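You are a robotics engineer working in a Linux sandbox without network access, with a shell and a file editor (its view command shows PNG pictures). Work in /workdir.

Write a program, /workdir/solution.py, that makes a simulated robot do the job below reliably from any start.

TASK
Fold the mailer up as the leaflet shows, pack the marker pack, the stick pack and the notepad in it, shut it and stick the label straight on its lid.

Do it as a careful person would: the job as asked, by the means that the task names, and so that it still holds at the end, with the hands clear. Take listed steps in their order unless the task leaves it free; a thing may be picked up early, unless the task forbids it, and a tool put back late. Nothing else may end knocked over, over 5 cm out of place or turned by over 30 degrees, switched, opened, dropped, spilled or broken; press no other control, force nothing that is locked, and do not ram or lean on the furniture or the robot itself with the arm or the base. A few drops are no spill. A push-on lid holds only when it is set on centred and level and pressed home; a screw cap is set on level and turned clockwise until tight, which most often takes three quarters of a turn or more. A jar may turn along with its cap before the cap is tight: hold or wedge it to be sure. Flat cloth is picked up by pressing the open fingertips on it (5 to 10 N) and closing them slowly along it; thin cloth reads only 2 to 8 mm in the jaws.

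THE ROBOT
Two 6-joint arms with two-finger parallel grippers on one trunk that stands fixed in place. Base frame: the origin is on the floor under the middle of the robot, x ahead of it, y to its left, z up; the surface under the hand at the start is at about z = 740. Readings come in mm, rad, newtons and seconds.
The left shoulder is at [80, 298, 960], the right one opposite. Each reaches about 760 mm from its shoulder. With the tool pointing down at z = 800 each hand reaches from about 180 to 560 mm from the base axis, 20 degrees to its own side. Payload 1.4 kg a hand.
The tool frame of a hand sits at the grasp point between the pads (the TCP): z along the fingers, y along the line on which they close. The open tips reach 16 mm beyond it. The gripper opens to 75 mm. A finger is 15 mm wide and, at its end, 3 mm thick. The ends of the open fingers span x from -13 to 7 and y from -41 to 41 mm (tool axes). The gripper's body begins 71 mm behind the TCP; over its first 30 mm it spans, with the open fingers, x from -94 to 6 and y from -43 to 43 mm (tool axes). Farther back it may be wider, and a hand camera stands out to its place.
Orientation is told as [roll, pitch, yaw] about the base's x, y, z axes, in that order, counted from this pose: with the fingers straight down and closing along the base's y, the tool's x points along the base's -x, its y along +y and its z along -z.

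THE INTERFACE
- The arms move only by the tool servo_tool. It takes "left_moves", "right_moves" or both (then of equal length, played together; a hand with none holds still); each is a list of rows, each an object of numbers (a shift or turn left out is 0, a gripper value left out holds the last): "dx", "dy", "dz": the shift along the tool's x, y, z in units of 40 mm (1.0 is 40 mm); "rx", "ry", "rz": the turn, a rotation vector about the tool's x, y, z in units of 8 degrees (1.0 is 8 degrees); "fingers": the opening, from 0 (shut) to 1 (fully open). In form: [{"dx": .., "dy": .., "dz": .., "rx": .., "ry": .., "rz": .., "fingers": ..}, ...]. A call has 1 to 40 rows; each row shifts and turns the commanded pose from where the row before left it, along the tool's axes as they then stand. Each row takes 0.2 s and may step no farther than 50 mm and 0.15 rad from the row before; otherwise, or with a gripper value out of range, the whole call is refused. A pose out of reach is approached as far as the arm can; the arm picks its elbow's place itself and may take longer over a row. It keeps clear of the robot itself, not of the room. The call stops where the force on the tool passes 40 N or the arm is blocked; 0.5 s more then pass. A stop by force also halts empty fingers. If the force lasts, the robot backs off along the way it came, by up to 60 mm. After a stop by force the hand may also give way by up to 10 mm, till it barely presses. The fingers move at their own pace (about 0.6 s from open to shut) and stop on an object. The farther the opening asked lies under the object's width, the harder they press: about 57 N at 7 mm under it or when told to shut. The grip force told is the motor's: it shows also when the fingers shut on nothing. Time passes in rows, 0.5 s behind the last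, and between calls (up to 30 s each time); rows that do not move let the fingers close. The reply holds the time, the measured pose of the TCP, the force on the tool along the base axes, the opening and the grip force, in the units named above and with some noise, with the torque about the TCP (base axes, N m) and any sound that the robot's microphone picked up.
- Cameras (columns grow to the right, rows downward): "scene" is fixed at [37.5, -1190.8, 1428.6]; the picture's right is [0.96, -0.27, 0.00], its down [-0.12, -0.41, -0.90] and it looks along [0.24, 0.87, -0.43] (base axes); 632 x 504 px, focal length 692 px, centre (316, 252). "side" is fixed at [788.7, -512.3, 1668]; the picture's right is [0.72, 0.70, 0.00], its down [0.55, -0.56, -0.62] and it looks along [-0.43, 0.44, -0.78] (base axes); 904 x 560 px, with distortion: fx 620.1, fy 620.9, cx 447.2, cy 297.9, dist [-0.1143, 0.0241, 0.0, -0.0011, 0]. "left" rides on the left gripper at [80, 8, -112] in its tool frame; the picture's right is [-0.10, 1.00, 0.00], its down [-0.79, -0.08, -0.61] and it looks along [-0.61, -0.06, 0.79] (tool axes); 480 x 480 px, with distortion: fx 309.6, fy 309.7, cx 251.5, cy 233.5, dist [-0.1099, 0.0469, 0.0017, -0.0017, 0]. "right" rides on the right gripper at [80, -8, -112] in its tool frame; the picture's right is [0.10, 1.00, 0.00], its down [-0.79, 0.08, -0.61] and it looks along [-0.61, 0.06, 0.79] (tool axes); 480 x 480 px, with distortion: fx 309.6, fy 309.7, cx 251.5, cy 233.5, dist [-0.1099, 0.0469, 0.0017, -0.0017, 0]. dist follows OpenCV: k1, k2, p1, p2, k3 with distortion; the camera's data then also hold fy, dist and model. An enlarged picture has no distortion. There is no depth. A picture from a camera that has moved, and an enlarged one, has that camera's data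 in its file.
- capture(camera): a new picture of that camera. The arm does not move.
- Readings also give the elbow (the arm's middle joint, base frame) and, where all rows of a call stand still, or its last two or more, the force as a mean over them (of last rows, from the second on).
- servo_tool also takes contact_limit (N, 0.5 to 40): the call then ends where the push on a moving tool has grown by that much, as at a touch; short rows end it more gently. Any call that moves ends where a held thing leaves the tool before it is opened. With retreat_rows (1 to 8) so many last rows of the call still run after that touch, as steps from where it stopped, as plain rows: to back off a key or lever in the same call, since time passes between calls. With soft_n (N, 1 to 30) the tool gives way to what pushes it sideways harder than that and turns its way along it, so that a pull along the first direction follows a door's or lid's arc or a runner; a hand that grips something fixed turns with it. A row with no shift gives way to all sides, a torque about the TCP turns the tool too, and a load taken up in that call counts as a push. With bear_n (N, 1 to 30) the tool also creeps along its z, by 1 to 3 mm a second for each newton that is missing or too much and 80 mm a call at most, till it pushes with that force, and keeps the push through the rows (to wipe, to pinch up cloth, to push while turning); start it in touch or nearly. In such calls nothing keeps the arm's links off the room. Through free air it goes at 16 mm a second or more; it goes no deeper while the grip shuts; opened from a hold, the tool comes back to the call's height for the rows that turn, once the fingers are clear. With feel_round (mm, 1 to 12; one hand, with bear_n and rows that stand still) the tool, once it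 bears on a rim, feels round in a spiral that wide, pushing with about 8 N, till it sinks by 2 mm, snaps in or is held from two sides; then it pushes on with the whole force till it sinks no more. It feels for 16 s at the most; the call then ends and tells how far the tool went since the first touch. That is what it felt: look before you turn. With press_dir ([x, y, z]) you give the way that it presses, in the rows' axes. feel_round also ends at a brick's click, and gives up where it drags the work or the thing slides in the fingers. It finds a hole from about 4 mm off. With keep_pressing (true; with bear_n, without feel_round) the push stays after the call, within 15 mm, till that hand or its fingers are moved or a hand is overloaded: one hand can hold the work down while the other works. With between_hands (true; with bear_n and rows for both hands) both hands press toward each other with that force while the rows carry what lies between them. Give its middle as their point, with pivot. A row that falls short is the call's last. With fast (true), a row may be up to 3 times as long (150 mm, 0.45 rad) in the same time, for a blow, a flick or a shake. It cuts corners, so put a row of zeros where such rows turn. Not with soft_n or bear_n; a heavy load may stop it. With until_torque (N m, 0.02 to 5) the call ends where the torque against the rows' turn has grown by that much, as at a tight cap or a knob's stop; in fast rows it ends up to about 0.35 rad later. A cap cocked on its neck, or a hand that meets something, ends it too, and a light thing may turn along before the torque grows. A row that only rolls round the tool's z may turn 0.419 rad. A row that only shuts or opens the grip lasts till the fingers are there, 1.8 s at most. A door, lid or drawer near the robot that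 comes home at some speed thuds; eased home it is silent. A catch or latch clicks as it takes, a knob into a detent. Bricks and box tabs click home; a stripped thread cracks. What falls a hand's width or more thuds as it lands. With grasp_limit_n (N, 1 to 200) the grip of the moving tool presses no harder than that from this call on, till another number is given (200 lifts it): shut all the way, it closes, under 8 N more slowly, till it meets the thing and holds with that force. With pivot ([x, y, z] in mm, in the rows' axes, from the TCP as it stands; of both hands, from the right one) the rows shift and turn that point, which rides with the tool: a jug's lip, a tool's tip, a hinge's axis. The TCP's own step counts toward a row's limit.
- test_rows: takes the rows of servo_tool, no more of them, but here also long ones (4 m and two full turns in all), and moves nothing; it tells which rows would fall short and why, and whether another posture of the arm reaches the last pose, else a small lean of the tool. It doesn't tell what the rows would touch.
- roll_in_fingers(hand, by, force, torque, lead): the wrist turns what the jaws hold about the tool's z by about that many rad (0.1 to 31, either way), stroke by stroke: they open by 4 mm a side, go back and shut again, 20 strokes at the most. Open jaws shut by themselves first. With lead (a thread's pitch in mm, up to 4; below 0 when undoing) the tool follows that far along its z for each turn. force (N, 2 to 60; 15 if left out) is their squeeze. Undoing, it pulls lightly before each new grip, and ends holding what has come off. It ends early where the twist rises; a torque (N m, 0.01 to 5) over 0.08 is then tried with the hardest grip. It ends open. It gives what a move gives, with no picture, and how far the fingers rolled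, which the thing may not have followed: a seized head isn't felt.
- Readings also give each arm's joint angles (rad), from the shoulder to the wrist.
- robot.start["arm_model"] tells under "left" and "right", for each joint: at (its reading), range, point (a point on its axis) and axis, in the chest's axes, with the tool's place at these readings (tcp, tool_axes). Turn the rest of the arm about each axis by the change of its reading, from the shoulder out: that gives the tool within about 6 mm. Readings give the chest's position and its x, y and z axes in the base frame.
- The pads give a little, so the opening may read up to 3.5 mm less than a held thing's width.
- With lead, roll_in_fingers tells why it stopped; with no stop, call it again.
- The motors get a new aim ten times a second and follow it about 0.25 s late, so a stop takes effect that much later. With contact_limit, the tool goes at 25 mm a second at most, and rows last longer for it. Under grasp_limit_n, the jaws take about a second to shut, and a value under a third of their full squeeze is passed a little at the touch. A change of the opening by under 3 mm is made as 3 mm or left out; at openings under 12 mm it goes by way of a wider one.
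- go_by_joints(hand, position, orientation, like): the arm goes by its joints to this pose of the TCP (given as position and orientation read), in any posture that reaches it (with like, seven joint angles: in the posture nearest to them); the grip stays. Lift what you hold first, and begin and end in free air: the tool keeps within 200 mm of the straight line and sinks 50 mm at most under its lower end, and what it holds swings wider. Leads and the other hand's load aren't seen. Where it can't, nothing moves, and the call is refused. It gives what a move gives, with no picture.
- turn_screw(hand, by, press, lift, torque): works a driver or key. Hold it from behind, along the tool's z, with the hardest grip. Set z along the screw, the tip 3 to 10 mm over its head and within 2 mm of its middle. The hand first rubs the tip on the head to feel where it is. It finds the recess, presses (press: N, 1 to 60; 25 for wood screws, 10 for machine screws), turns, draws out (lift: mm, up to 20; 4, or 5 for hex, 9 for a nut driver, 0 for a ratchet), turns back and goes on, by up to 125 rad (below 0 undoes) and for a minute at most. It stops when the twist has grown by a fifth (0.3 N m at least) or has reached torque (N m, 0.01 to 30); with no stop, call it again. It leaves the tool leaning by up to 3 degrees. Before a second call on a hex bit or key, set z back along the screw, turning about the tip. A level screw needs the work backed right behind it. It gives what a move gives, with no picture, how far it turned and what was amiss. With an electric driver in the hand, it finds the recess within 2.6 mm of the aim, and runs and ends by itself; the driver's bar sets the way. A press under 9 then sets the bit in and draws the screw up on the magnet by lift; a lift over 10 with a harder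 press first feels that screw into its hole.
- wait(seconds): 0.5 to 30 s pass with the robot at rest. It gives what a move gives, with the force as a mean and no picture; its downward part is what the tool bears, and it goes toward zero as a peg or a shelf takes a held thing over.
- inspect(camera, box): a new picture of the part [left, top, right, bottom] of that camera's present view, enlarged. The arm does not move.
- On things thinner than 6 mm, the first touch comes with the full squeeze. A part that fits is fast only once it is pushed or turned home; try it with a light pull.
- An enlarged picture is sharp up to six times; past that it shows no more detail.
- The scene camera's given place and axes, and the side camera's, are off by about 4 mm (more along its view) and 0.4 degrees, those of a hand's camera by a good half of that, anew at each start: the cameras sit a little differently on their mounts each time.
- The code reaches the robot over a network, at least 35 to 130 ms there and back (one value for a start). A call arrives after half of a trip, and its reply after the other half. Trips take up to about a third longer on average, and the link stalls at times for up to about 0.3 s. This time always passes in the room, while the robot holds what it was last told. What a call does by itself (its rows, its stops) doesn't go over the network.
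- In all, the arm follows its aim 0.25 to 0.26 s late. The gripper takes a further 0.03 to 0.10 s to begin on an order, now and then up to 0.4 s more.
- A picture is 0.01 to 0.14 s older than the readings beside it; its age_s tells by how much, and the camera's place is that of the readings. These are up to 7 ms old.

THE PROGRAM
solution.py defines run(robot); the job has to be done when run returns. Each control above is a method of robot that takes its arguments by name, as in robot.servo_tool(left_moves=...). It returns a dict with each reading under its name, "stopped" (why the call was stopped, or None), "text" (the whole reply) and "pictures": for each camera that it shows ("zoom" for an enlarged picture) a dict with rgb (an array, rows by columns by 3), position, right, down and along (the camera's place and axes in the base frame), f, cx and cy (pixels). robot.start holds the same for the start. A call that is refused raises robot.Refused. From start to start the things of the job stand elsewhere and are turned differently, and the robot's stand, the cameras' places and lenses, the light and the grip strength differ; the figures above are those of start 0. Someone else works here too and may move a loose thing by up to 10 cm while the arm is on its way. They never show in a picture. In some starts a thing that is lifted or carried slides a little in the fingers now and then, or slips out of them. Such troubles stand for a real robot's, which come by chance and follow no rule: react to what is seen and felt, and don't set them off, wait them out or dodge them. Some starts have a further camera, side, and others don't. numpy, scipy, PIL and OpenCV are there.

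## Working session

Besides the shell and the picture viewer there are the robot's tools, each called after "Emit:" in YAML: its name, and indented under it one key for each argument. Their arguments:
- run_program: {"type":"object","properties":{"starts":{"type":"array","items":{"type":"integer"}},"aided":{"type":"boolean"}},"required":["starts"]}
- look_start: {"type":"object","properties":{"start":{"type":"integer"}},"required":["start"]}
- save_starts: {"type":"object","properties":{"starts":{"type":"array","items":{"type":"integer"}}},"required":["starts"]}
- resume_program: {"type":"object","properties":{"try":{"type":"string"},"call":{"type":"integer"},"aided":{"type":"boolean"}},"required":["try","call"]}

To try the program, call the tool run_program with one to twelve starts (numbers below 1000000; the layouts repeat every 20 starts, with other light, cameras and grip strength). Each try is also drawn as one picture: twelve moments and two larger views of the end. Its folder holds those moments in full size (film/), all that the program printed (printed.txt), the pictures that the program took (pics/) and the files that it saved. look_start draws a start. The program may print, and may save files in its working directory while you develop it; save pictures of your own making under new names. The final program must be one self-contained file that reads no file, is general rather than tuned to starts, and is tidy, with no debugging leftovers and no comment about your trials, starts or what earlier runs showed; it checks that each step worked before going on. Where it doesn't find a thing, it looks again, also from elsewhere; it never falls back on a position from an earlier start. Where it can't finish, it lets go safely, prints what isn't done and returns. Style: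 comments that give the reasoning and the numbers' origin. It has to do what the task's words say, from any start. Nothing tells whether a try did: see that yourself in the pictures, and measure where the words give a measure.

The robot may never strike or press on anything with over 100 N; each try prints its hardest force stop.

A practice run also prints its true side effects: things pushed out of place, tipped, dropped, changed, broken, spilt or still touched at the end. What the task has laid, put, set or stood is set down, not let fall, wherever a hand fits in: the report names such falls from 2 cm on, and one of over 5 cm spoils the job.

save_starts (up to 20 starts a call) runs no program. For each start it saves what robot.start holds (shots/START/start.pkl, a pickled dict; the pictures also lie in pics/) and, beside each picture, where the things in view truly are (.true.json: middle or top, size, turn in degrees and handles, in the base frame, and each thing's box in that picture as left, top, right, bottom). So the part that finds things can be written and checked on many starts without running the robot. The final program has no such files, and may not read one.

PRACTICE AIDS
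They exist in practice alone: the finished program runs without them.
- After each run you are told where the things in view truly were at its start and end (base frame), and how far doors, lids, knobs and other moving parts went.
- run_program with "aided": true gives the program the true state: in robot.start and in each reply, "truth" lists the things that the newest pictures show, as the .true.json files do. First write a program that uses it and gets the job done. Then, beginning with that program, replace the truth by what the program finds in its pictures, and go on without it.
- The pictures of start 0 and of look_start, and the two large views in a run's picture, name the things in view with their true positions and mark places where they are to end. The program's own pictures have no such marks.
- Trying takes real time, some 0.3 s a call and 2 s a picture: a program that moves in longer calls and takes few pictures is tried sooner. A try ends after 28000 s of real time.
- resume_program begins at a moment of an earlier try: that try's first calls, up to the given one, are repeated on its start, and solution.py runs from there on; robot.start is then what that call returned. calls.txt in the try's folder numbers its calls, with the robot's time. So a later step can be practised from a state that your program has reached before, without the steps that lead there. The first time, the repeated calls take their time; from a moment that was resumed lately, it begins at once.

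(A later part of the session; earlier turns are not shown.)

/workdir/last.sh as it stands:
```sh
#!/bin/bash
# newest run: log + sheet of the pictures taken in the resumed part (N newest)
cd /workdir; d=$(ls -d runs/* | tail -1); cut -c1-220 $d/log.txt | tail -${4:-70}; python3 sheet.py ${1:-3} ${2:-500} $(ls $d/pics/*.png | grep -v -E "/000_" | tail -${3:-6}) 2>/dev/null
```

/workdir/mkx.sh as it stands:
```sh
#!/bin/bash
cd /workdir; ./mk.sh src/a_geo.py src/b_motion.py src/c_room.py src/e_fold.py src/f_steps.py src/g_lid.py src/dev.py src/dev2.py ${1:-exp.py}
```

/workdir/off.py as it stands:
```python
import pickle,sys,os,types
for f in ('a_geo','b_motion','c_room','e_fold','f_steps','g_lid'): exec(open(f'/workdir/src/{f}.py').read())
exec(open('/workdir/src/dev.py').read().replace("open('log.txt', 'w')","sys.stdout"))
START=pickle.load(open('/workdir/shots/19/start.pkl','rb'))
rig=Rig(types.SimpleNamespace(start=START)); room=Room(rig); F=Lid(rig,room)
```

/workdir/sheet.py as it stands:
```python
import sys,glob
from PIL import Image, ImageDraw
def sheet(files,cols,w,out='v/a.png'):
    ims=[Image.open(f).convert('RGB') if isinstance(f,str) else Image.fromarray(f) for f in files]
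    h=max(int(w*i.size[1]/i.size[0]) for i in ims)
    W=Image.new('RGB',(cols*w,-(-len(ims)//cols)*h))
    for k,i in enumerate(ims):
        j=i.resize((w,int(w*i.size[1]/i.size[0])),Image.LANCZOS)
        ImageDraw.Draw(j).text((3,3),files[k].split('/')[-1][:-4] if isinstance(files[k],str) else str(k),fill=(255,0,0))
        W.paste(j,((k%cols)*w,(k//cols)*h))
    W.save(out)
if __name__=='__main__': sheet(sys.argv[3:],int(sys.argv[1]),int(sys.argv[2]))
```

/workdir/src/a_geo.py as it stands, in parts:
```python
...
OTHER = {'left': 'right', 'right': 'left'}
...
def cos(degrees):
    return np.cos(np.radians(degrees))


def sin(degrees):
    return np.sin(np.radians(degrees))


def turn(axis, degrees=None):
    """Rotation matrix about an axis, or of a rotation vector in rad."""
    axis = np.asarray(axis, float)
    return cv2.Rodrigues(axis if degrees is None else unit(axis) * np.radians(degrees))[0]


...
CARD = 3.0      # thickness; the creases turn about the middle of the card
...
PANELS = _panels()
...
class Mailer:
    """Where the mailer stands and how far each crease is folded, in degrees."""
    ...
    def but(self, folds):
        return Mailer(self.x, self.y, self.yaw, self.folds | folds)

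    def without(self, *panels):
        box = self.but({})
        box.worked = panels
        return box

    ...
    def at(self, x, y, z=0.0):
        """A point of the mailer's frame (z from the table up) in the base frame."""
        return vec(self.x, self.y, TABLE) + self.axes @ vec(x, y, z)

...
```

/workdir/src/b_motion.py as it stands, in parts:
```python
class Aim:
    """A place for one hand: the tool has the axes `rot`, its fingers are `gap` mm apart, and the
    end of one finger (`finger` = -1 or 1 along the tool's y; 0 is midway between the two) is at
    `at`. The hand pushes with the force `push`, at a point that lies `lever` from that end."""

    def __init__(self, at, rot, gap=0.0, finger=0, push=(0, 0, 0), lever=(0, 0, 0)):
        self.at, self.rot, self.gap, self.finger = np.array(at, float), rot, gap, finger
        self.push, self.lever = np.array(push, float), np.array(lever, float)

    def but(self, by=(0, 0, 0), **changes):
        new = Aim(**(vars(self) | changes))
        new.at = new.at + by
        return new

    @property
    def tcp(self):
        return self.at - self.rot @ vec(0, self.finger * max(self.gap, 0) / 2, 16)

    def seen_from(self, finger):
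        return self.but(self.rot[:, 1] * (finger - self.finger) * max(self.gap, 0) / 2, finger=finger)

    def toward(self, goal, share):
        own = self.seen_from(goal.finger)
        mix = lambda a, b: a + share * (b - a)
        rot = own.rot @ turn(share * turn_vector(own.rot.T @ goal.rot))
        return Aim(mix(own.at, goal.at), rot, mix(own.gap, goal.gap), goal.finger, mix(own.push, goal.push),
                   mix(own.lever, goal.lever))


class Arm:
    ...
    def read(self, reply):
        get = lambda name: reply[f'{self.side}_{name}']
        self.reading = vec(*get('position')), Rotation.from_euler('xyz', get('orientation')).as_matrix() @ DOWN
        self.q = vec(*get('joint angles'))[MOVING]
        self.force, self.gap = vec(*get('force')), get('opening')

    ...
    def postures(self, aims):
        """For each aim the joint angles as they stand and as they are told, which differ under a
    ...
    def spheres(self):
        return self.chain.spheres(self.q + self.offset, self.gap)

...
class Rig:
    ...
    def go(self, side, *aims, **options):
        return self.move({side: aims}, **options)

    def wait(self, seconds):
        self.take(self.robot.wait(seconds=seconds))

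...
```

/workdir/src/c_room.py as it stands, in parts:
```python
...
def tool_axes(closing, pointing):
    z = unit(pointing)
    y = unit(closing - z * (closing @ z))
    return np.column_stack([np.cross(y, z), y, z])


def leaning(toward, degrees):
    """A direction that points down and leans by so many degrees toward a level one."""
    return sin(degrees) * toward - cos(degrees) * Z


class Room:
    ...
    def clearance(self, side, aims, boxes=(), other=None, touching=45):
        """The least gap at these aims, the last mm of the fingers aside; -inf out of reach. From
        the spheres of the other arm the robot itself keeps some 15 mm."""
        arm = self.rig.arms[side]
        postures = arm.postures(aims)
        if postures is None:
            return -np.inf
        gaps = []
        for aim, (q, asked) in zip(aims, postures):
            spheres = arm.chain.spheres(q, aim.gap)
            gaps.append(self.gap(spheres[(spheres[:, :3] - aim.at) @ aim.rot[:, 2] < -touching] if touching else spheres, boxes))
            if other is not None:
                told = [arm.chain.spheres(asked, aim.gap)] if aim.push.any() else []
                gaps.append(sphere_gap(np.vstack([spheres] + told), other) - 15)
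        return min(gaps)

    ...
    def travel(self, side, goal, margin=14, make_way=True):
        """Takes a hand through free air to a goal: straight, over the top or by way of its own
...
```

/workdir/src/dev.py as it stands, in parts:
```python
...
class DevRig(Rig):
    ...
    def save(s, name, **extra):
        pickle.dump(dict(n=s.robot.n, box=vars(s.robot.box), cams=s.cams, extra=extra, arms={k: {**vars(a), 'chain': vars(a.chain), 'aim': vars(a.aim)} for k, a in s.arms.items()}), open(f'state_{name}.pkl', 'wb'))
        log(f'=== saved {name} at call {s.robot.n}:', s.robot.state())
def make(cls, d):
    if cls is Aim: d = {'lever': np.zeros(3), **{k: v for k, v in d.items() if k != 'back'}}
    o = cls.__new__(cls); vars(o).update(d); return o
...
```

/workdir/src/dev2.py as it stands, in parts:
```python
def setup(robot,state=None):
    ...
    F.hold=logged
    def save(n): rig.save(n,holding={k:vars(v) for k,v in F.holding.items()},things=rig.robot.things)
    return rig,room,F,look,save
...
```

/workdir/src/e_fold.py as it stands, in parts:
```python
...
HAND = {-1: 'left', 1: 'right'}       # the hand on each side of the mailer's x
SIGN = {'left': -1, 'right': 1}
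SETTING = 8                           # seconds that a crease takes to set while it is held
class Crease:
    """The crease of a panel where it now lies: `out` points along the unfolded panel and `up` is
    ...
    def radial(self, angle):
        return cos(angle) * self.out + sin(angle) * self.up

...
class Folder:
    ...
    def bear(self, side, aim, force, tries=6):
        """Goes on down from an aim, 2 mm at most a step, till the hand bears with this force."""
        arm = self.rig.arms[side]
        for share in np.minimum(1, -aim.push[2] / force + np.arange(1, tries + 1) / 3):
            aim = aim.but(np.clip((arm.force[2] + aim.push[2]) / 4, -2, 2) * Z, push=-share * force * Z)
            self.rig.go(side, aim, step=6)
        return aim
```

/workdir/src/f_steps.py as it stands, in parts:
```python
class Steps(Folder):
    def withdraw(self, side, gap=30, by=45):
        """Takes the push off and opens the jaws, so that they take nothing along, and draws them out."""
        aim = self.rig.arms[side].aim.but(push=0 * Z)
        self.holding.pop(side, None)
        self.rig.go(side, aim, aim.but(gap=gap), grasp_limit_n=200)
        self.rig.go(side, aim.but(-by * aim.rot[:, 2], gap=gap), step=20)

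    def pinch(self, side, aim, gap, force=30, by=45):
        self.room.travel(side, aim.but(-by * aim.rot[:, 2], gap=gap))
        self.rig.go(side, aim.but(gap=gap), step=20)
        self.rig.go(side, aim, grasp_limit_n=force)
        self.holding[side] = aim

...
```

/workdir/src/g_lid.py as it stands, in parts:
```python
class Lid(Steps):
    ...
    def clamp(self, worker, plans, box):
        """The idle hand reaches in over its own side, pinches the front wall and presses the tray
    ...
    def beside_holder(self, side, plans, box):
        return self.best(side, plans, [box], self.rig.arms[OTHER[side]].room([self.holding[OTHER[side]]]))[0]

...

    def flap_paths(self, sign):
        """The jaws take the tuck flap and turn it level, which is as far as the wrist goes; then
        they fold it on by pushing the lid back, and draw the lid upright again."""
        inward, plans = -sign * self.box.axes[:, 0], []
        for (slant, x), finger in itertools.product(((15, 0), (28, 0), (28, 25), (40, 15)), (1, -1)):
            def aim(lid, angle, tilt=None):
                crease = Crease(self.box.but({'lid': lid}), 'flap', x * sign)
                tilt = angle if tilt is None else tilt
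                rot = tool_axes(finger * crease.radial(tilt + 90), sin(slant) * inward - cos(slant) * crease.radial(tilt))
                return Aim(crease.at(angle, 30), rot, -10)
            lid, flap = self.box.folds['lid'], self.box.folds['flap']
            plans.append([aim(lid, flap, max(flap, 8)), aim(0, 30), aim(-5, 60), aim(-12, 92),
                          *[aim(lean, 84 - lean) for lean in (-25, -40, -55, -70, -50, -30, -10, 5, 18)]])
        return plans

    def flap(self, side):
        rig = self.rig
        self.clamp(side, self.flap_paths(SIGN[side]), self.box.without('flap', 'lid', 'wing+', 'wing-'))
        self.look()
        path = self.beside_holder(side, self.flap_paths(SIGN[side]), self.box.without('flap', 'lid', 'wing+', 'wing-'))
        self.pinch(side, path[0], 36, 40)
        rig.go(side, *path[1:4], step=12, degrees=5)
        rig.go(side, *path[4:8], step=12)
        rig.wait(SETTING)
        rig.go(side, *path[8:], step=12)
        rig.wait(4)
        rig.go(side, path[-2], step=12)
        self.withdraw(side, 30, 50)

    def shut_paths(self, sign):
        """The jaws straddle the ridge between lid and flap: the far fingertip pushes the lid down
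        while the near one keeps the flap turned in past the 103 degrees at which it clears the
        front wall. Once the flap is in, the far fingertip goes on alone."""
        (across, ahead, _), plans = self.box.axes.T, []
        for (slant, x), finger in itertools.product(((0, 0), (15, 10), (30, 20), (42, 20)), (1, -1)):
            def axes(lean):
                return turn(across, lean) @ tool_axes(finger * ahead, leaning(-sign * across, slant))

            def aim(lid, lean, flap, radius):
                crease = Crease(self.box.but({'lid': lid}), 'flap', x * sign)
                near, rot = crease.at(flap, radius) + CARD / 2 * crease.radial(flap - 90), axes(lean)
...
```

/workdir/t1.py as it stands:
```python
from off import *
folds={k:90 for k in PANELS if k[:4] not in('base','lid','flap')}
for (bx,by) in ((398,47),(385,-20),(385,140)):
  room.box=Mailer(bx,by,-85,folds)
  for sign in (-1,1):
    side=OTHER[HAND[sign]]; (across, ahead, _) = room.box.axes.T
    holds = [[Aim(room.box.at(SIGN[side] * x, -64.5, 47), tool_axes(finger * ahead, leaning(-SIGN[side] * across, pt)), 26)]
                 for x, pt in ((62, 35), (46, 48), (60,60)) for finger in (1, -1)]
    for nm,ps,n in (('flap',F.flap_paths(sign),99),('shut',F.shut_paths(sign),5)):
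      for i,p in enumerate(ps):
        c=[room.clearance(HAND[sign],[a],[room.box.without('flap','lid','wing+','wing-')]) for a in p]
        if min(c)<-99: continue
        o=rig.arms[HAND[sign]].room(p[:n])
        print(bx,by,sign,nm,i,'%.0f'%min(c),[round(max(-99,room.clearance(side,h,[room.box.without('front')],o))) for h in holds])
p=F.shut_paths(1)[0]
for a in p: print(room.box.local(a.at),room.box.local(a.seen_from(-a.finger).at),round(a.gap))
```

Emit:
resume_program:
  try: "070_start19"
  call: 395
  aided: true

```text
start 19: the program ran to its end; ended at 815 s after 28 calls; force stops 0; side effects: none; picture: runs/071_start19/film.png
truly, at the start (base frame, mm): mailer middle [441.0, 41.0, 741.0], turned -94.0 degrees; marker pack middle [404.0, 420.0, 750.0], turned 45.0 degrees; mailer inside top [445.0, 41.0, 743.0], turned -94.0 degrees; stick pack middle [544.0, 448.0, 750.0], turned 0.0 degrees; notepad middle [583.0, 337.0, 749.0], turned 23.0 degrees; label middle [503.0, -336.0, 815.0], turned -74.0 degrees; mailer right front ear middle [337.0, -81.0, 741.0], turned to -0.0 degrees (shut 90.0, open 0.0); mailer front wall middle [345.0, 48.0, 741.0], turned to 0.0 degrees (shut 90.0, open 0.0); mailer right outer wall middle [432.0, -95.0, 741.0], turned to 0.0 degrees (shut 90.0, open 0.0); mailer right wall top middle [429.0, -131.0, 741.0], turned to 0.0 degrees (shut 90.0, open 0.0); mailer right inner wall middle [427.0, -166.0, 741.0], turned to 0.0 degrees (shut 90.0, open 0.0); mailer left front ear middle [355.0, 176.0, 741.0], turned to -0.0 degrees (shut 90.0, open 0.0); mailer right back ear middle [527.0, -94.0, 741.0], turned to 0.0 degrees (shut 90.0, open 0.0); mailer back wall middle [538.0, 34.0, 741.0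], turned to -0.0 degrees (shut 90.0, open 0.0); mailer left outer wall middle [451.0, 177.0, 741.0], turned to 0.0 degrees (shut 90.0, open 0.0); mailer left wall top middle [453.0, 212.0, 741.0], turned to 0.0 degrees (shut 90.0, open 0.0)
truly, at the end (base frame, mm): mailer middle [375.0, 33.0, 741.0], turned -83.0 degrees; label middle [503.0, -336.0, 815.0], turned -74.0 degrees; mailer lid middle [376.0, 34.0, 814.0], turned to 82.2 degrees (shut 90.0, open 0.0); mailer tuck flap middle [314.0, 26.0, 793.0], turned to 96.4 degrees (shut 90.0, open 0.0); mailer front wall middle [311.0, 26.0, 774.0], turned to 89.4 degrees (shut 90.0, open 0.0); mailer right wall top middle [387.0, -66.0, 806.0], turned to 90.8 degrees (shut 90.0, open 0.0); mailer right lid wing middle [383.0, -57.0, 790.0], turned to 93.0 degrees (shut 90.0, open 0.0); mailer left wall top middle [363.0, 133.0, 807.0], turned to 86.7 degrees (shut 90.0, open 0.0); mailer left lid wing middle [361.0, 125.0, 790.0], turned to 88.9 degrees (shut 90.0, open 0.0); mailer right inner wall middle [386.0, -62.0, 774.0], turned to 88.6 degrees (shut 90.0, open 0.0); mailer back wall middle [438.0, 41.0, 774.0], turned to 90.8 degrees (shut 90.0, open 0.0); mailer left inner wall middle [363.0, 129.0, 775.0], turned to 92.7 degrees (shut 90.0, open 0.0); mailer right outer wall middle [387.0, -69.0, 774.0], turned to 89.6 degrees (shut 90.0, open 0.0); mailer left outer wall middle [362.0, 136.0, 774.0], turned to 89.6 degrees (shut 90.0, open 0.0); label feeder middle [542.0, -325.0, 777.0], turned -74.0 degrees
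truly, parts that move: mailer right front ear turns from 90 (shut) to 0 (open) degrees: -0 at the start, -0 to -0 on the way, -0 at the end; mailer front wall turns from 90 (shut) to 0 (open) degrees: 0 at the start, 0 to 90.9 on the way, 89.4 at the end; mailer right outer wall turns from 90 (shut) to 0 (open) degrees: 0 at the start, 0 to 89.6 on the way, 89.6 at the end; mailer right wall top turns from 90 (shut) to 0 (open) degrees: 0 at the start, 0 to 91 on the way, 90.8 at the end; mailer right inner wall turns from 90 (shut) to 0 (open) degrees: 0 at the start, 0 to 88.6 on the way, 88.6 at the end; mailer left front ear turns from 90 (shut) to 0 (open) degrees: -0 at the start, -0 to -0 on the way, -0 at the end; mailer right back ear turns from 90 (shut) to 0 (open) degrees: 0 at the start, 0 to 0 on the way, 0 at the end; mailer back wall turns from 90 (shut) to 0 (open) degrees: -0 at the start, -0 to 91.2 on the way, 90.8 at the end
```

```bash
cd /workdir; ./last.sh 3 500 6 90 | cut -c1-140
```

```text
#396  r(4,-44,130) e(4,-2,0) F(1,0,2) o0    > at=(375,33,-83,0) front=89 back=90 lid=76 flap=99 frontE+=90 backE+=90 outer+=90 top+=91 inner
#397  r(3,-47,92) e(3,-3,-3) F(1,0,3) o0    > lid=79 flap=98
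79.3 97.7
#398  r(3,-46,82) e(3,-2,-3) F(1,-1,3) o0    > lid=84 flap=95
84.2 94.6
#399  r(3,-46,75) e(3,-2,-3) F(0,-1,2) o0    > lid=88 flap=92
87.6 91.8
#400  r(3,-47,69) e(3,-3,-3) F(1,-2,3) o0    > lid=90 flap=89
90.5 89.0
#401  r(3,-47,66) e(3,-3,-3) F(1,0,4) o0    > back=91 lid=92 flap=88
91.5 88.1
#402  r(3,-47,66) e(3,-3,0) F(0,1,11) o0    > 
91.5 88.1
#403  r(3,-48,65) e(3,-4,2) F(1,0,13) o0    > 
91.5 88.1
#404  r(4,-47,65) e(4,-3,0) F(3,-4,9) o0    > 
#405  r(4,-48,65) e(4,-4,-1) F(2,-3,14) o0    > 
#406  r(4,-47,65) e(4,-3,-1) F(-1,1,16) o0    > 
#407  r(4,-48,65) e(4,-4,-1) F(-2,2,16) o0    > 
91.5 88.1
#408 snap > 
#409 snap > 
#410  r(3,-43,129) e(3,-1,-1) F(0,0,-2) o0    > lid=83 flap=96
83.0 95.7
#412 snap > 
#413 snap > 
83.0 95.7
#414  r(3,-47,66) e(3,-3,0) F(-1,2,12) o0    > lid=92 flap=88
#415  r(3,-47,64) e(3,-3,-1) F(0,1,20) o0    > lid=91
#416  r(4,-46,64) e(4,-2,-3) F(-1,1,19) o0    > 
#417  r(5,-48,63) e(5,-4,-4) F(-1,0,24) o0    > 
#418  r(4,-47,63) e(4,-3,-4) F(0,-2,25) o0    > 
91.4 88.5
#420  r(4,-43,129) e(4,-1,-1) F(-1,0,-1) o0    > lid=82 flap=96
82.2 96.4
#422 snap > 
#423 snap > 
82.2 96.4
=== saved n at call 423: [375,33,-83] front=89 back=91 lid=82 flap=96 frontE+=90 backE+=90 outer+=90 top+=91 inner+=89 wing+=93 frontE-=90 b
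```

View /workdir/v/a.png

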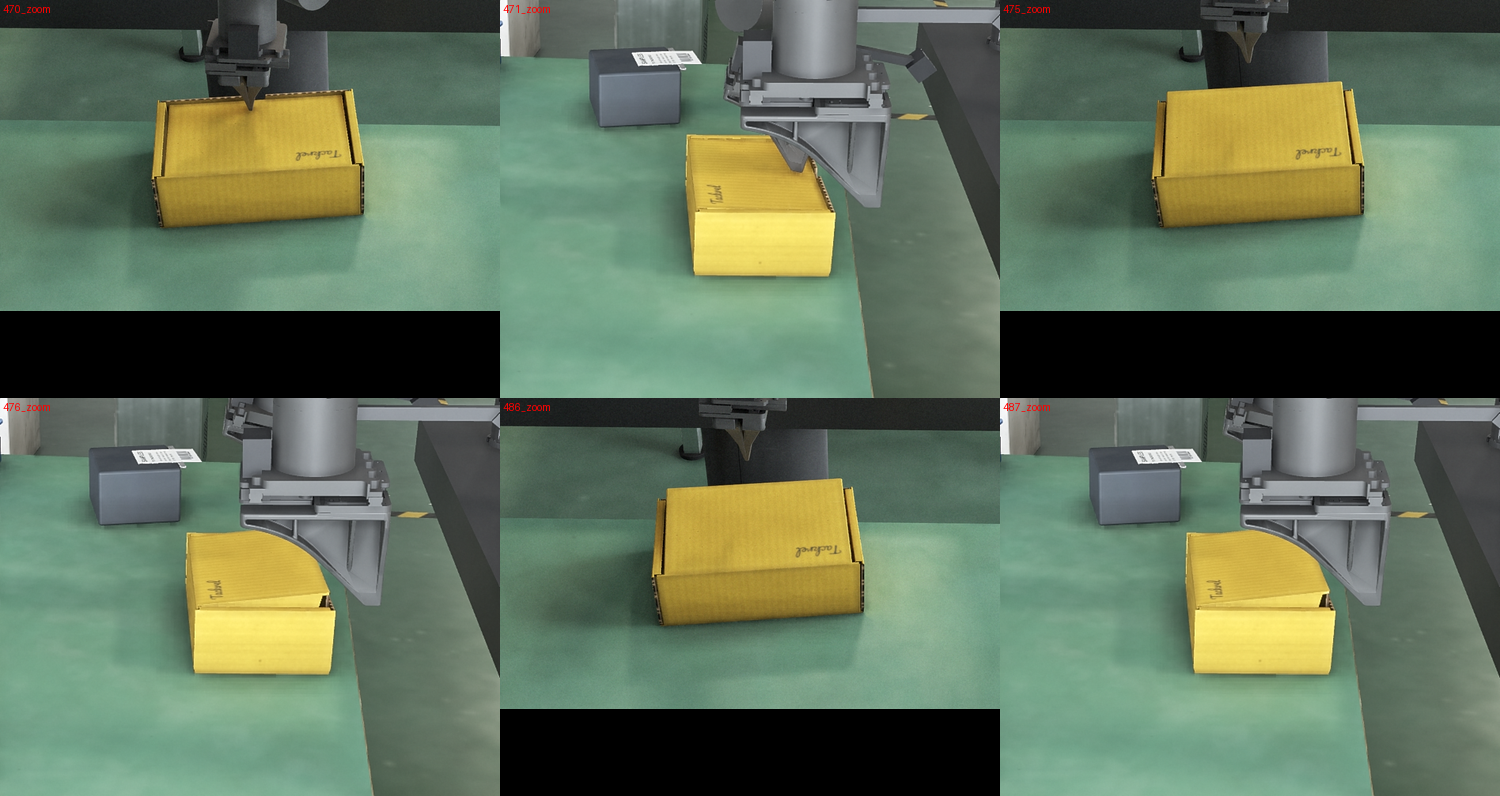

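```bash
cd /workdir
python3 - <<'EOF'
s=open('src/g_lid.py').read()
a=s.index("    def flap_paths")
s=s[:a]+'''    def flap_paths(self, sign):
        """The jaws take the tuck flap and turn it level, which is as far as the wrist goes; then
        they fold it on by pushing the lid back, and draw the lid upright again. Folded to 120
        degrees the flap keeps the spring that holds the lid shut."""
        inward, plans = -sign * self.box.axes[:, 0], []
        for (slant, x), finger in itertools.product(((15, 0), (28, 0), (28, 25), (40, 15)), (1, -1)):
            def aim(lid, angle, tilt=None, gap=-10):
                crease = Crease(self.box.but({'lid': lid}), 'flap', x * sign)
                tilt = angle if tilt is None else tilt
                rot = tool_axes(finger * crease.radial(tilt + 90), sin(slant) * inward - cos(slant) * crease.radial(tilt))
                return Aim(crease.at(angle, 30), rot, gap)
            lid, flap = self.box.folds['lid'], self.box.folds['flap']
            first = aim(lid, flap, max(flap, 22))
            plans.append([first.but(-45 * first.rot[:, 2], gap=46), first, aim(0, 40), aim(-5, 66), aim(-12, 92),
                          *[aim(lean, 84 - lean) for lean in (-24, -36, -20, -4, 14, 2)]])
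        return plans

    def flap(self, side):
        rig, box = self.rig, self.box.without('flap', 'lid', 'wing+', 'wing-')
        self.clamp(side, self.flap_paths(SIGN[side]), box)
        self.look()
        path = self.beside_holder(side, self.flap_paths(SIGN[side]), box)
        self.pinch(side, path[1], 46, 40)
        rig.go(side, *path[2:7], step=12, degrees=5)
        rig.wait(2)
        rig.go(side, *path[7:10], step=12)
        rig.wait(4)
        rig.go(side, path[10], step=12)
        self.withdraw(side, 46, 45)

    def shut_paths(self, sign):
        """The jaws straddle the ridge between lid and flap: the far fingertip pushes the lid down
        while the near one keeps the flap turned in past the 103 degrees at which it clears the
        front wall. Once the flap is in, the far fingertip goes on alone."""
        (across, ahead, _), plans = self.box.axes.T, []
        for (slant, x), finger in itertools.product(((0, 0), (15, 10), (30, 20), (42, 20)), (1, -1)):
            def axes(lean):
                return turn(across, lean) @ tool_axes(finger * ahead, leaning(-sign * across, slant))

            def aim(lid, lean, flap, radius):
                crease = Crease(self.box.but({'lid': lid}), 'flap', x * sign)
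                near, rot = crease.at(flap, radius) + CARD / 2 * crease.radial(flap - 90), axes(lean)
                gap = ((near - crease.origin) @ crease.up + CARD / 2) / (-finger * rot[:, 1] @ crease.up)
                return Aim(near, rot, gap, -finger, -4 * sin(lid) * Z).seen_from(finger)

            ridge = Crease(self.box, 'flap', x * sign).origin
            path = [Aim(ridge + 12 * ahead + rise * Z, axes(lean), 50, finger) for rise, lean in ((45, 16), (15, 12), (-5, 8))]
            path += [aim(17, 8, 109, 50).but(gap=50)]
            path += [aim(*state) for state in ((31, 8, 110, 50), (45, 12, 110, 50), (55, 16, 110, 50), (63, 20, 110, 50),
                                               (70, 15, 107, 39), (77, 9, 100, 25))]
            plans.append(path + [Aim(self.box.at(x * sign, -2, 68), axes(3), 75, finger, -5 * Z)])
        return plans

    def shut(self, side):
        rig = self.rig
        path = self.beside_holder(side, [plan[:4] for plan in self.shut_paths(SIGN[side])], self.box.without('flap', 'lid'))
        path = next(plan for plan in self.shut_paths(SIGN[side]) if np.allclose(plan[0].rot, path[0].rot))
        self.room.travel(side, path[0])
        for aim in path[1:4]:
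            rig.go(side, aim, step=12)
        self.withdraw(OTHER[side], 26, 70)
        for aim in path[4:-1]:
            rig.go(side, aim, step=12)
        self.look()
        rig.go(side, path[-1], step=8)
        aim = self.bear(side, path[-1], 15, 4)
        rig.wait(SETTING)
        rig.go(side, path[-1].but(10 * Z, push=0 * Z), path[-1].but(90 * Z, push=0 * Z), step=15)
'''
open('src/g_lid.py','w').write(s)
EOF
python3 t1.py | grep -v "^385 -20"
cat > exp.py <<'EOF'
def run(robot):
    rig,room,F,look,save=setup(robot,'068_start19/state_k'); T=rig.robot.box; L,R='left','right'
    for n in ('marker pack','stick pack','notepad'): F.packed.add(n)
    look()
    F.flap(R); F.look(); save('l')
    F.shut(R); F.look(); rig.wait(20); F.look(); save('m')
EOF
./mkx.sh
```

```text
398 47 -1 flap 1 13 [-36, -43, -99, -39, -99, -4]
398 47 -1 flap 3 8 [-12, -20, -99, -11, -99, -4]
398 47 -1 flap 5 4 [-1, 3, -99, 11, -99, -4]
398 47 -1 shut 0 38 [-30, -46, -99, -19, -99, -4]
398 47 -1 shut 2 40 [-17, -4, -99, 8, -99, -4]
398 47 -1 shut 4 36 [-1, 12, -99, 11, -99, -4]
398 47 -1 shut 6 30 [-1, 12, -99, 11, -99, -4]
398 47 1 flap 0 18 [-43, -36, -39, -15, -4, -7]
398 47 1 flap 2 20 [-20, -12, -11, -10, -4, -7]
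398 47 1 flap 4 19 [3, -1, 11, -10, -4, -7]
398 47 1 flap 5 48 [12, -1, 11, -10, -4, -7]
398 47 1 flap 6 28 [12, -1, 11, -10, -4, -7]
398 47 1 flap 7 63 [12, -1, 11, -10, -4, -7]
398 47 1 shut 3 40 [-3, -18, 8, -10, -4, -7]
398 47 1 shut 5 36 [12, -1, 11, -10, -4, -7]
398 47 1 shut 7 30 [12, -1, 11, -10, -4, -7]
385 140 -1 shut 0 38 [-99, -50, -99, -25, -99, -4]
385 140 -1 shut 2 40 [-99, -12, -99, 8, -99, -4]
385 140 -1 shut 3 25 [-99, 0, -99, 10, -99, -4]
385 140 -1 shut 4 36 [-99, 12, -99, 10, -99, -4]
385 140 -1 shut 5 10 [-99, 12, -99, 10, -99, -4]
385 140 -1 shut 6 30 [-99, 12, -99, 10, -99, -4]
385 140 -1 shut 7 -4 [-99, 12, -99, 10, -99, -4]
385 140 1 flap 2 17 [-20, -12, -11, -10, -4, -7]
385 140 1 flap 4 17 [3, -1, 11, -10, -4, -7]
385 140 1 flap 6 26 [12, -1, 11, -10, -4, -7]
385 140 1 shut 5 36 [12, -1, 11, -10, -4, -7]
385 140 1 shut 7 30 [12, -1, 11, -10, -4, -7]
[ -0.   76.  236.3] [ -0.   27.9 222.5] 50
[ -0.   76.  206.3] [ -0.   27.1 195.9] 50
[ -0.   76.  186.3] [ -0.   26.5 179.3] 50
[  0.   35.6 164.6] [  0.  -13.9 157.7] 50
[  0.   19.8 143. ] [  0.  -32.9 135.6] 53
[  0.   10.4 122.2] [  0.  -46.7 110.1] 58
[  0.    8.  107.6] [  0.  -52.6  90.2] 63
[-0.   8.2 96.6] [  0.  -54.8  73.7] 67
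[-0.   9.3 88. ] [ -0.  -56.8  70.3] 68
[ 0.   9.1 80.7] [  0.  -60.4  69.7] 70
[-0. -2. 68.] [ -0.  -76.9  64.1] 75
built
```

Emit:
resume_program:
  try: "068_start19"
  call: 339
  aided: true

```text
start 19: the program ran to its end; ended at 730 s after 46 calls; force stops 0; side effects: none; picture: runs/072_start19/film.png
truly, at the start (base frame, mm): mailer middle [441.0, 41.0, 741.0], turned -94.0 degrees; marker pack middle [404.0, 420.0, 750.0], turned 45.0 degrees; mailer inside top [445.0, 41.0, 743.0], turned -94.0 degrees; stick pack middle [544.0, 448.0, 750.0], turned 0.0 degrees; notepad middle [583.0, 337.0, 749.0], turned 23.0 degrees; label middle [503.0, -336.0, 815.0], turned -74.0 degrees; mailer right front ear middle [337.0, -81.0, 741.0], turned to -0.0 degrees (shut 90.0, open 0.0); mailer front wall middle [345.0, 48.0, 741.0], turned to 0.0 degrees (shut 90.0, open 0.0); mailer right outer wall middle [432.0, -95.0, 741.0], turned to 0.0 degrees (shut 90.0, open 0.0); mailer right wall top middle [429.0, -131.0, 741.0], turned to 0.0 degrees (shut 90.0, open 0.0); mailer right inner wall middle [427.0, -166.0, 741.0], turned to 0.0 degrees (shut 90.0, open 0.0); mailer left front ear middle [355.0, 176.0, 741.0], turned to -0.0 degrees (shut 90.0, open 0.0); mailer right back ear middle [527.0, -94.0, 741.0], turned to 0.0 degrees (shut 90.0, open 0.0); mailer back wall middle [538.0, 34.0, 741.0], turned to -0.0 degrees (shut 90.0, open 0.0); mailer left outer wall middle [451.0, 177.0, 741.0], turned to 0.0 degrees (shut 90.0, open 0.0); mailer left wall top middle [453.0, 212.0, 741.0], turned to 0.0 degrees (shut 90.0, open 0.0)
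truly, at the end (base frame, mm): mailer middle [388.0, 46.0, 741.0], turned -77.0 degrees; marker pack middle [417.0, 59.0, 753.0], turned -81.0 degrees; stick pack middle [376.0, 51.0, 753.0], turned -80.0 degrees; notepad middle [423.0, 62.0, 772.0], turned -77.0 degrees; label middle [503.0, -336.0, 815.0], turned -74.0 degrees; mailer tuck flap middle [366.0, 41.0, 925.0], turned to 46.3 degrees (shut 90.0, open 0.0); mailer left wall top middle [366.0, 144.0, 807.0], turned to 86.5 degrees (shut 90.0, open 0.0); mailer lid middle [422.0, 53.0, 862.0], turned to 27.0 degrees (shut 90.0, open 0.0); mailer left lid wing middle [380.0, 140.0, 852.0], turned to 85.5 degrees (shut 90.0, open 0.0); mailer left front ear middle [332.0, 136.0, 773.0], turned to 89.6 degrees (shut 90.0, open 0.0); mailer right lid wing middle [420.0, -41.0, 852.0], turned to 90.5 degrees (shut 90.0, open 0.0); mailer left outer wall middle [366.0, 147.0, 774.0], turned to 89.6 degrees (shut 90.0, open 0.0); mailer left inner wall middle [367.0, 140.0, 775.0], turned to 92.8 degrees (shut 90.0, open 0.0); mailer right wall top middle [410.0, -52.0, 807.0], turned to 89.6 degrees (shut 90.0, open 0.0); mailer front wall middle [325.0, 32.0, 774.0], turned to 89.4 degrees (shut 90.0, open 0.0); mailer right inner wall middle [409.0, -48.0, 775.0], turned to 89.7 degrees (shut 90.0, open 0.0)
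truly, parts that move: mailer right front ear turns from 90 (shut) to 0 (open) degrees: -0 at the start, -0 to 89.6 on the way, 89.5 at the end; mailer front wall turns from 90 (shut) to 0 (open) degrees: 0 at the start, 0 to 91 on the way, 89.4 at the end; mailer right outer wall turns from 90 (shut) to 0 (open) degrees: 0 at the start, 0 to 89.6 on the way, 89.5 at the end; mailer right wall top turns from 90 (shut) to 0 (open) degrees: 0 at the start, 0 to 91.1 on the way, 89.6 at the end; mailer right inner wall turns from 90 (shut) to 0 (open) degrees: 0 at the start, 0 to 89.7 on the way, 89.7 at the end; mailer left front ear turns from 90 (shut) to 0 (open) degrees: -0 at the start, -0 to 89.6 on the way, 89.6 at the end; mailer right back ear turns from 90 (shut) to 0 (open) degrees: 0 at the start, 0 to 89.6 on the way, 89.6 at the end; mailer back wall turns from 90 (shut) to 0 (open) degrees: -0 at the start, -0 to 91.2 on the way, 91.1 at the end
```

```bash
cd /workdir; ./last.sh 4 400 8 90 | grep -v "snap > $" | cut -c1-140
```

```text
#340  l(-81,-66,76) e(-1,-2,-1) F(0,-4,1) o26    > at=(398,47,-80,0) front=91 back=89 lid=-1 flap=1 frontE+=90 backE+=90 outer+=90 top+=91 i
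#341  l(-47,-65,45) e(-1,0,-2) F(-1,-1,2) o26    > 
#342  l(-45,-64,46) e(2,5,-1) F(-1,-1,2) o3    > at=(402,47,-80,0)
#343  l(-45,-64,46) e(1,5,-1) F(1,2,0) o3    > at=(402,48,-80,0)
#344  l(-45,-64,45) e(0,4,-1) F(1,2,7) o3    > 
#345  l(-46,-66,44) e(0,3,-2) F(1,3,10) o3    > 
best [7] room 43
#348  r(43,57,252) e(-1,2,-2) F(1,-5,-2) o46    > 
#349  r(15,67,218) e(0,0,-3) F(2,-4,-1) o46    > 
#350  r(14,66,217) e(-1,0,-4) F(1,1,5) o2    > at=(403,48,-80,0) back=88 lid=-2 flap=23
#351  r(22,45,191) e(-18,-15,21) F(-3,-17,16) o2    > at=(443,72,-72,1) front=85 back=84 lid=6 flap=87 inner-=93
#353  r(16,-11,195) e(-2,-1,3) F(-4,5,0) o2    > at=(417,54,-78,3) front=91 back=91 lid=17 flap=63 top+=90
#355  r(17,15,195) e(-2,-1,0) F(-3,-2,2) o2    > at=(416,54,-78,1) front=89 lid=9 flap=73
#356  r(18,16,203) e(-1,0,8) F(0,-4,4) o46    > at=(416,54,-78,0) front=88 back=89 lid=11 flap=49
#357  r(46,-20,196) e(-1,-1,-2) F(-1,2,-3) o46    > back=90 lid=5 wing+=90
=== saved l at call 359: [416,54,-78] front=88 back=90 lid=5 flap=49 frontE+=90 backE+=90 outer+=90 top+=90 inner+=88 wing+=90 frontE-=90 ba
best [5] room 45
#360  r(20,62,232) e(0,-3,-4) F(2,-6,-2) o49    > lid=2 flap=47
#361  r(19,63,202) e(-1,-2,-4) F(1,-3,-1) o49    > lid=3
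#362  r(19,63,183) e(-1,-2,-3) F(2,-6,-1) o49    > 
#363  r(18,39,162) e(-2,4,-3) F(-1,7,1) o49    > back=91 lid=12
#364  l(-46,-75,45) e(-1,6,-1) F(-1,-1,-1) o26    > at=(415,54,-78,0) front=89 lid=11
#365  l(-96,-75,95) e(1,3,2) F(1,-1,-2) o26    > at=(414,54,-78,0)
#366  r(18,38,144) e(-1,9,1) F(-1,5,4) o53    > at=(407,52,-79,0) lid=15 flap=54
#367  r(18,35,130) e(-2,14,8) F(0,3,7) o57    > at=(406,52,-79,0) lid=19 flap=68 inner+=90
#368  r(19,32,118) e(0,12,10) F(1,-2,14) o64    > at=(405,51,-79,0) lid=26 flap=76
#369  r(19,33,112) e(-1,15,15) F(2,-3,15) o68    > at=(407,52,-79,4) lid=37 flap=83 wing-=87
#370  r(18,44,107) e(-1,28,19) F(1,-2,13) o68    > at=(410,52,-79,18) lid=51 flap=82
#371  r(18,57,104) e(-2,38,23) F(3,0,15) o71    > at=(407,52,-78,25) lid=57 flap=84
#374  r(19,57,96) e(-1,49,28) F(2,-1,22) o75    > at=(407,52,-78,26) front=88
#375  r(19,56,97) e(-1,49,27) F(0,3,22) o75    > flap=83
#376  r(20,56,95) e(0,48,23) F(0,2,21) o75    > 
#377  r(20,56,97) e(0,49,24) F(0,2,21) o75    > 
#378  r(20,56,98) e(0,49,23) F(1,1,20) o75    > 
#380  r(19,25,155) e(0,-1,-3) F(0,1,-1) o75    > at=(388,46,-77,0) front=89 lid=26 flap=46 top-=86 wing-=86
#381 snap > lid=27
=== saved m at call 385: [388,46,-77] front=89 back=91 lid=27 flap=46 frontE+=90 backE+=90 outer+=90 top+=90 inner+=90 wing+=90 frontE-=90 b
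```

```bash
cd /workdir; cat > t1.py <<'EOF'
from off import *
folds={k:90 for k in PANELS if k[:4] not in('base','lid','flap')}
room.box=Mailer(402,48,-80,folds)
arm=rig.arms['right']
for i in (4,5,6,7):
    p=F.flap_paths(1)[i]; ps=arm.postures(p)
    print(i)
    if ps:
        for q,_ in ps[::1][:7]: print(np.degrees(q).round())
EOF
python3 t1.py; grep -n "351\|350" runs/072_start19/calls.txt | cut -c1-300
```

```text
4
[ 37.  26.  71.  52.  74. -64.]
[ 38.  31.  72.  45.  75. -63.]
[ 43.  16. 104.  13.  85. -65.]
[ 46.  15. 126. -25.  95. -73.]
[ 47.  28. 134. -63.  99. -84.]
[ 45.  36. 129. -71.  97. -87.]
[ 43.  41. 124. -70.  95. -87.]
5
[ 26.  23.  83.  45.  69. 106.]
[ 28.  28.  84.  38.  70. 108.]
[ 31.  16. 111.   7.  76. 106.]
[ 33.  16. 129. -30.  82. 101.]
[ 33.  30. 135. -66.  84.  94.]
[ 31.  37. 130. -71.  83.  92.]
[ 30.  42. 124. -71.  82.  92.]
6
[ 32.  22.  80.  42.  61. -67.]
[ 35.  28.  80.  36.  62. -64.]
[ 39.  15. 109.   5.  71. -67.]
[ 42.  15. 128. -31.  79. -75.]
[ 42.  29. 135. -66.  82. -85.]
[ 40.  37. 130. -72.  80. -87.]
[ 39.  41. 125. -72.  79. -87.]
7
[ 22.  25.  88.  37.  55. 104.]
[ 26.  30.  88.  30.  57. 107.]
[ 28.  20. 112.  -0.  62. 105.]
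[ 29.  22. 126. -34.  67. 100.]
[ 29.  33. 130. -65.  68.  93.]
[ 28.  40. 124. -69.  67.  92.]
[ 27.  45. 117. -68.  67.  92.]
176:176 350.1 s servo_tool
177:177 351.3 s servo_tool
350:350 655.1 s servo_tool
351:351 659.4 s servo_tool
```

```bash
cd /workdir; python3 - <<'EOF'
s=open('src/b_motion.py').read()
s=s.replace("""`at`. The hand pushes with the force `push`, at a point that lies `lever` from that end.\"\"\"

    def __init__(self, at, rot, gap=0.0, finger=0, push=(0, 0, 0), lever=(0, 0, 0)):
        self.at, self.rot, self.gap, self.finger = np.array(at, float), rot, gap, finger
""","""`at`. The hand pushes with the force `push`, at a point that lies `lever` from that end.
    `box` is the mailer as it will then stand, where the hand has changed it on the way.\"\"\"

    def __init__(self, at, rot, gap=0.0, finger=0, push=(0, 0, 0), lever=(0, 0, 0), box=None):
        self.at, self.rot, self.gap, self.finger, self.box = np.array(at, float), rot, gap, finger, box
""")
open('src/b_motion.py','w').write(s)
s=open('src/c_room.py').read()
s=s.replace("""            gaps.append(self.gap(spheres[(spheres[:, :3] - aim.at) @ aim.rot[:, 2] < -touching] if touching else spheres, boxes))
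""","""            gaps.append(self.gap(spheres[(spheres[:, :3] - aim.at) @ aim.rot[:, 2] < -touching] if touching else spheres,
                                 [aim.box] if aim.box and touching else boxes))
""")
open('src/c_room.py','w').write(s)
s=open('src/dev.py').read()
s=s.replace("d = {'lever': np.zeros(3), **{k: v for k, v in d.items() if k != 'back'}}","d = {'lever': np.zeros(3), **{k: v for k, v in d.items() if k != 'back'}, 'box': None}")
s=s.replace("'aim': vars(a.aim)}","'aim': {**vars(a.aim), 'box': None}}")
open('src/dev.py','w').write(s)
s=open('src/dev2.py').read()
s=s.replace("holding={k:vars(v) for","holding={k:{**vars(v),'box':None} for")
open('src/dev2.py','w').write(s)
s=open('src/g_lid.py').read()
s=s.replace("""                crease = Crease(self.box.but({'lid': lid}), 'flap', x * sign)
                tilt = angle""","""                box = self.box.but({'lid': lid, 'flap': angle})
                crease = Crease(box, 'flap', x * sign)
                tilt = angle""")
s=s.replace("return Aim(crease.at(angle, 30), rot, gap)","return Aim(crease.at(angle, 30), rot, gap, box=box.without('flap'))")
s=s.replace("rig, box = self.rig, self.box.without('flap', 'lid', 'wing+', 'wing-')","rig, box = self.rig, self.box")
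s=s.replace("((15, 0), (28, 0), (28, 25), (40, 15)), (1, -1))","((15, 0), (15, 35), (28, 0), (28, 25), (40, 15), (40, 40)), (1, -1))")
open('src/g_lid.py','w').write(s)
EOF
cat > t1.py <<'EOF'
from off import *
folds={k:90 for k in PANELS if k[:4] not in('base','lid','flap')}
for (bx,by) in ((398,47),(385,-20),(385,140)):
  room.box=Mailer(bx,by,-85,folds)
  for sign in (-1,1):
    side=OTHER[HAND[sign]]; (across, ahead, _) = room.box.axes.T
    holds = [[Aim(room.box.at(SIGN[side] * x, -64.5, 47), tool_axes(finger * ahead, leaning(-SIGN[side] * across, pt)), 26)]
                 for x, pt in ((62, 35), (46, 48), (60,60)) for finger in (1, -1)]
    for nm,ps,n in (('flap',F.flap_paths(sign),99),):
      for i,p in enumerate(ps):
        c=[room.clearance(HAND[sign],[a],[room.box]) for a in p]
        if min(c)<-99: continue
        o=rig.arms[HAND[sign]].room(p[:n])
        print(bx,by,sign,nm,i,'%.0f@%d'%(min(c),np.argmin(c)),[round(max(-99,room.clearance(side,h,[room.box.without('front')],o))) for h in holds])
EOF
python3 t1.py
```

```text
398 47 -1 flap 1 13@9 [-36, -43, -99, -39, -99, -4]
398 47 -1 flap 3 7@9 [-2, -16, -99, -6, -99, -4]
398 47 -1 flap 5 8@9 [-12, -20, -99, -11, -99, -4]
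398 47 -1 flap 7 4@9 [-1, 3, -99, 11, -99, -4]
398 47 1 flap 0 18@9 [-43, -36, -39, -15, -4, -7]
398 47 1 flap 2 17@9 [-16, -2, -6, -10, -4, -7]
398 47 1 flap 4 20@9 [-20, -12, -11, -10, -4, -7]
398 47 1 flap 6 19@9 [3, -1, 11, -10, -4, -7]
398 47 1 flap 7 -9@6 [12, -1, 11, -10, -4, -7]
398 47 1 flap 8 17@6 [12, -1, 11, -10, -4, -7]
398 47 1 flap 9 -12@6 [12, -1, 11, -10, -4, -7]
398 47 1 flap 10 4@6 [12, -1, 11, -10, -4, -7]
398 47 1 flap 11 -8@6 [12, -1, 11, -10, -4, -7]
385 -20 -1 flap 1 10@9 [-36, -43, -15, -39, -7, -4]
385 -20 -1 flap 3 6@9 [-2, -16, -10, -6, -7, -4]
385 -20 -1 flap 5 6@9 [-12, -20, -10, -11, -7, -4]
385 -20 -1 flap 7 2@9 [-1, 3, -10, 11, -7, -4]
385 -20 -1 flap 9 5@9 [-1, 12, -10, 11, -7, -4]
385 -20 1 flap 0 4@9 [-43, -99, -39, -99, -4, -99]
385 -20 1 flap 2 2@9 [-16, -99, -6, -99, -4, -99]
385 -20 1 flap 4 4@9 [-20, -99, -11, -99, -4, -99]
385 140 1 flap 4 17@9 [-20, -12, -11, -10, -4, -7]
385 140 1 flap 6 17@9 [3, -1, 11, -10, -4, -7]
385 140 1 flap 8 17@6 [12, -1, 11, -10, -4, -7]
385 140 1 flap 10 4@6 [12, -1, 11, -10, -4, -7]
```

```bash
cd /workdir; ./mkx.sh
```

```text
built
```

Emit:
resume_program:
  try: "068_start19"
  call: 339
  aided: true

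```text
start 19: the program ran to its end; ended at 725 s after 46 calls; force stops 0; side effects: wj mailer lid is still touched; wj mailer flap is still touched; picture: runs/073_start19/film.png
truly, at the start (base frame, mm): mailer middle [441.0, 41.0, 741.0], turned -94.0 degrees; marker pack middle [404.0, 420.0, 750.0], turned 45.0 degrees; mailer inside top [445.0, 41.0, 743.0], turned -94.0 degrees; stick pack middle [544.0, 448.0, 750.0], turned 0.0 degrees; notepad middle [583.0, 337.0, 749.0], turned 23.0 degrees; label middle [503.0, -336.0, 815.0], turned -74.0 degrees; mailer right front ear middle [337.0, -81.0, 741.0], turned to -0.0 degrees (shut 90.0, open 0.0); mailer front wall middle [345.0, 48.0, 741.0], turned to 0.0 degrees (shut 90.0, open 0.0); mailer right outer wall middle [432.0, -95.0, 741.0], turned to 0.0 degrees (shut 90.0, open 0.0); mailer right wall top middle [429.0, -131.0, 741.0], turned to 0.0 degrees (shut 90.0, open 0.0); mailer right inner wall middle [427.0, -166.0, 741.0], turned to 0.0 degrees (shut 90.0, open 0.0); mailer left front ear middle [355.0, 176.0, 741.0], turned to -0.0 degrees (shut 90.0, open 0.0); mailer right back ear middle [527.0, -94.0, 741.0], turned to 0.0 degrees (shut 90.0, open 0.0); mailer back wall middle [538.0, 34.0, 741.0], turned to -0.0 degrees (shut 90.0, open 0.0); mailer left outer wall middle [451.0, 177.0, 741.0], turned to 0.0 degrees (shut 90.0, open 0.0); mailer left wall top middle [453.0, 212.0, 741.0], turned to 0.0 degrees (shut 90.0, open 0.0)
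truly, at the end (base frame, mm): mailer middle [380.0, 25.0, 767.0], turned -85.0 degrees; marker pack middle [399.0, 34.0, 784.0], turned -88.0 degrees; stick pack middle [348.0, 31.0, 770.0], turned -88.0 degrees; notepad middle [363.0, 35.0, 794.0], turned -89.0 degrees; label middle [503.0, -336.0, 815.0], turned -74.0 degrees; mailer lid middle [396.0, 37.0, 902.0], turned to 12.0 degrees (shut 90.0, open 0.0); mailer tuck flap middle [349.0, 35.0, 935.0], turned to 113.3 degrees (shut 90.0, open 0.0); mailer left wall top middle [353.0, 128.0, 822.0], turned to 86.8 degrees (shut 90.0, open 0.0); mailer left lid wing middle [365.0, 127.0, 885.0], turned to 85.5 degrees (shut 90.0, open 0.0); mailer right lid wing middle [382.0, -56.0, 899.0], turned to 93.0 degrees (shut 90.0, open 0.0); mailer left outer wall middle [362.0, 129.0, 790.0], turned to 89.6 degrees (shut 90.0, open 0.0); mailer right wall top middle [371.0, -71.0, 837.0], turned to 90.9 degrees (shut 90.0, open 0.0); mailer back wall middle [433.0, 34.0, 815.0], turned to 89.2 degrees (shut 90.0, open 0.0); mailer right inner wall middle [380.0, -69.0, 805.0], turned to 88.5 degrees (shut 90.0, open 0.0); mailer right back ear middle [415.0, -69.0, 814.0], turned to 89.6 degrees (shut 90.0, open 0.0); mailer right outer wall middle [381.0, -76.0, 806.0], turned to 89.6 degrees (shut 90.0, open 0.0)
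truly, parts that move: mailer right front ear turns from 90 (shut) to 0 (open) degrees: -0 at the start, -0 to 89.6 on the way, 89.6 at the end; mailer front wall turns from 90 (shut) to 0 (open) degrees: 0 at the start, 0 to 91.2 on the way, 90.6 at the end; mailer right outer wall turns from 90 (shut) to 0 (open) degrees: 0 at the start, 0 to 89.6 on the way, 89.6 at the end; mailer right wall top turns from 90 (shut) to 0 (open) degrees: 0 at the start, 0 to 91.1 on the way, 90.9 at the end; mailer right inner wall turns from 90 (shut) to 0 (open) degrees: 0 at the start, 0 to 88.5 on the way, 88.5 at the end; mailer left front ear turns from 90 (shut) to 0 (open) degrees: -0 at the start, -0 to 89.6 on the way, 89.6 at the end; mailer right back ear turns from 90 (shut) to 0 (open) degrees: 0 at the start, 0 to 89.6 on the way, 89.6 at the end; mailer back wall turns from 90 (shut) to 0 (open) degrees: -0 at the start, -0 to 91.2 on the way, 89.2 at the end
```

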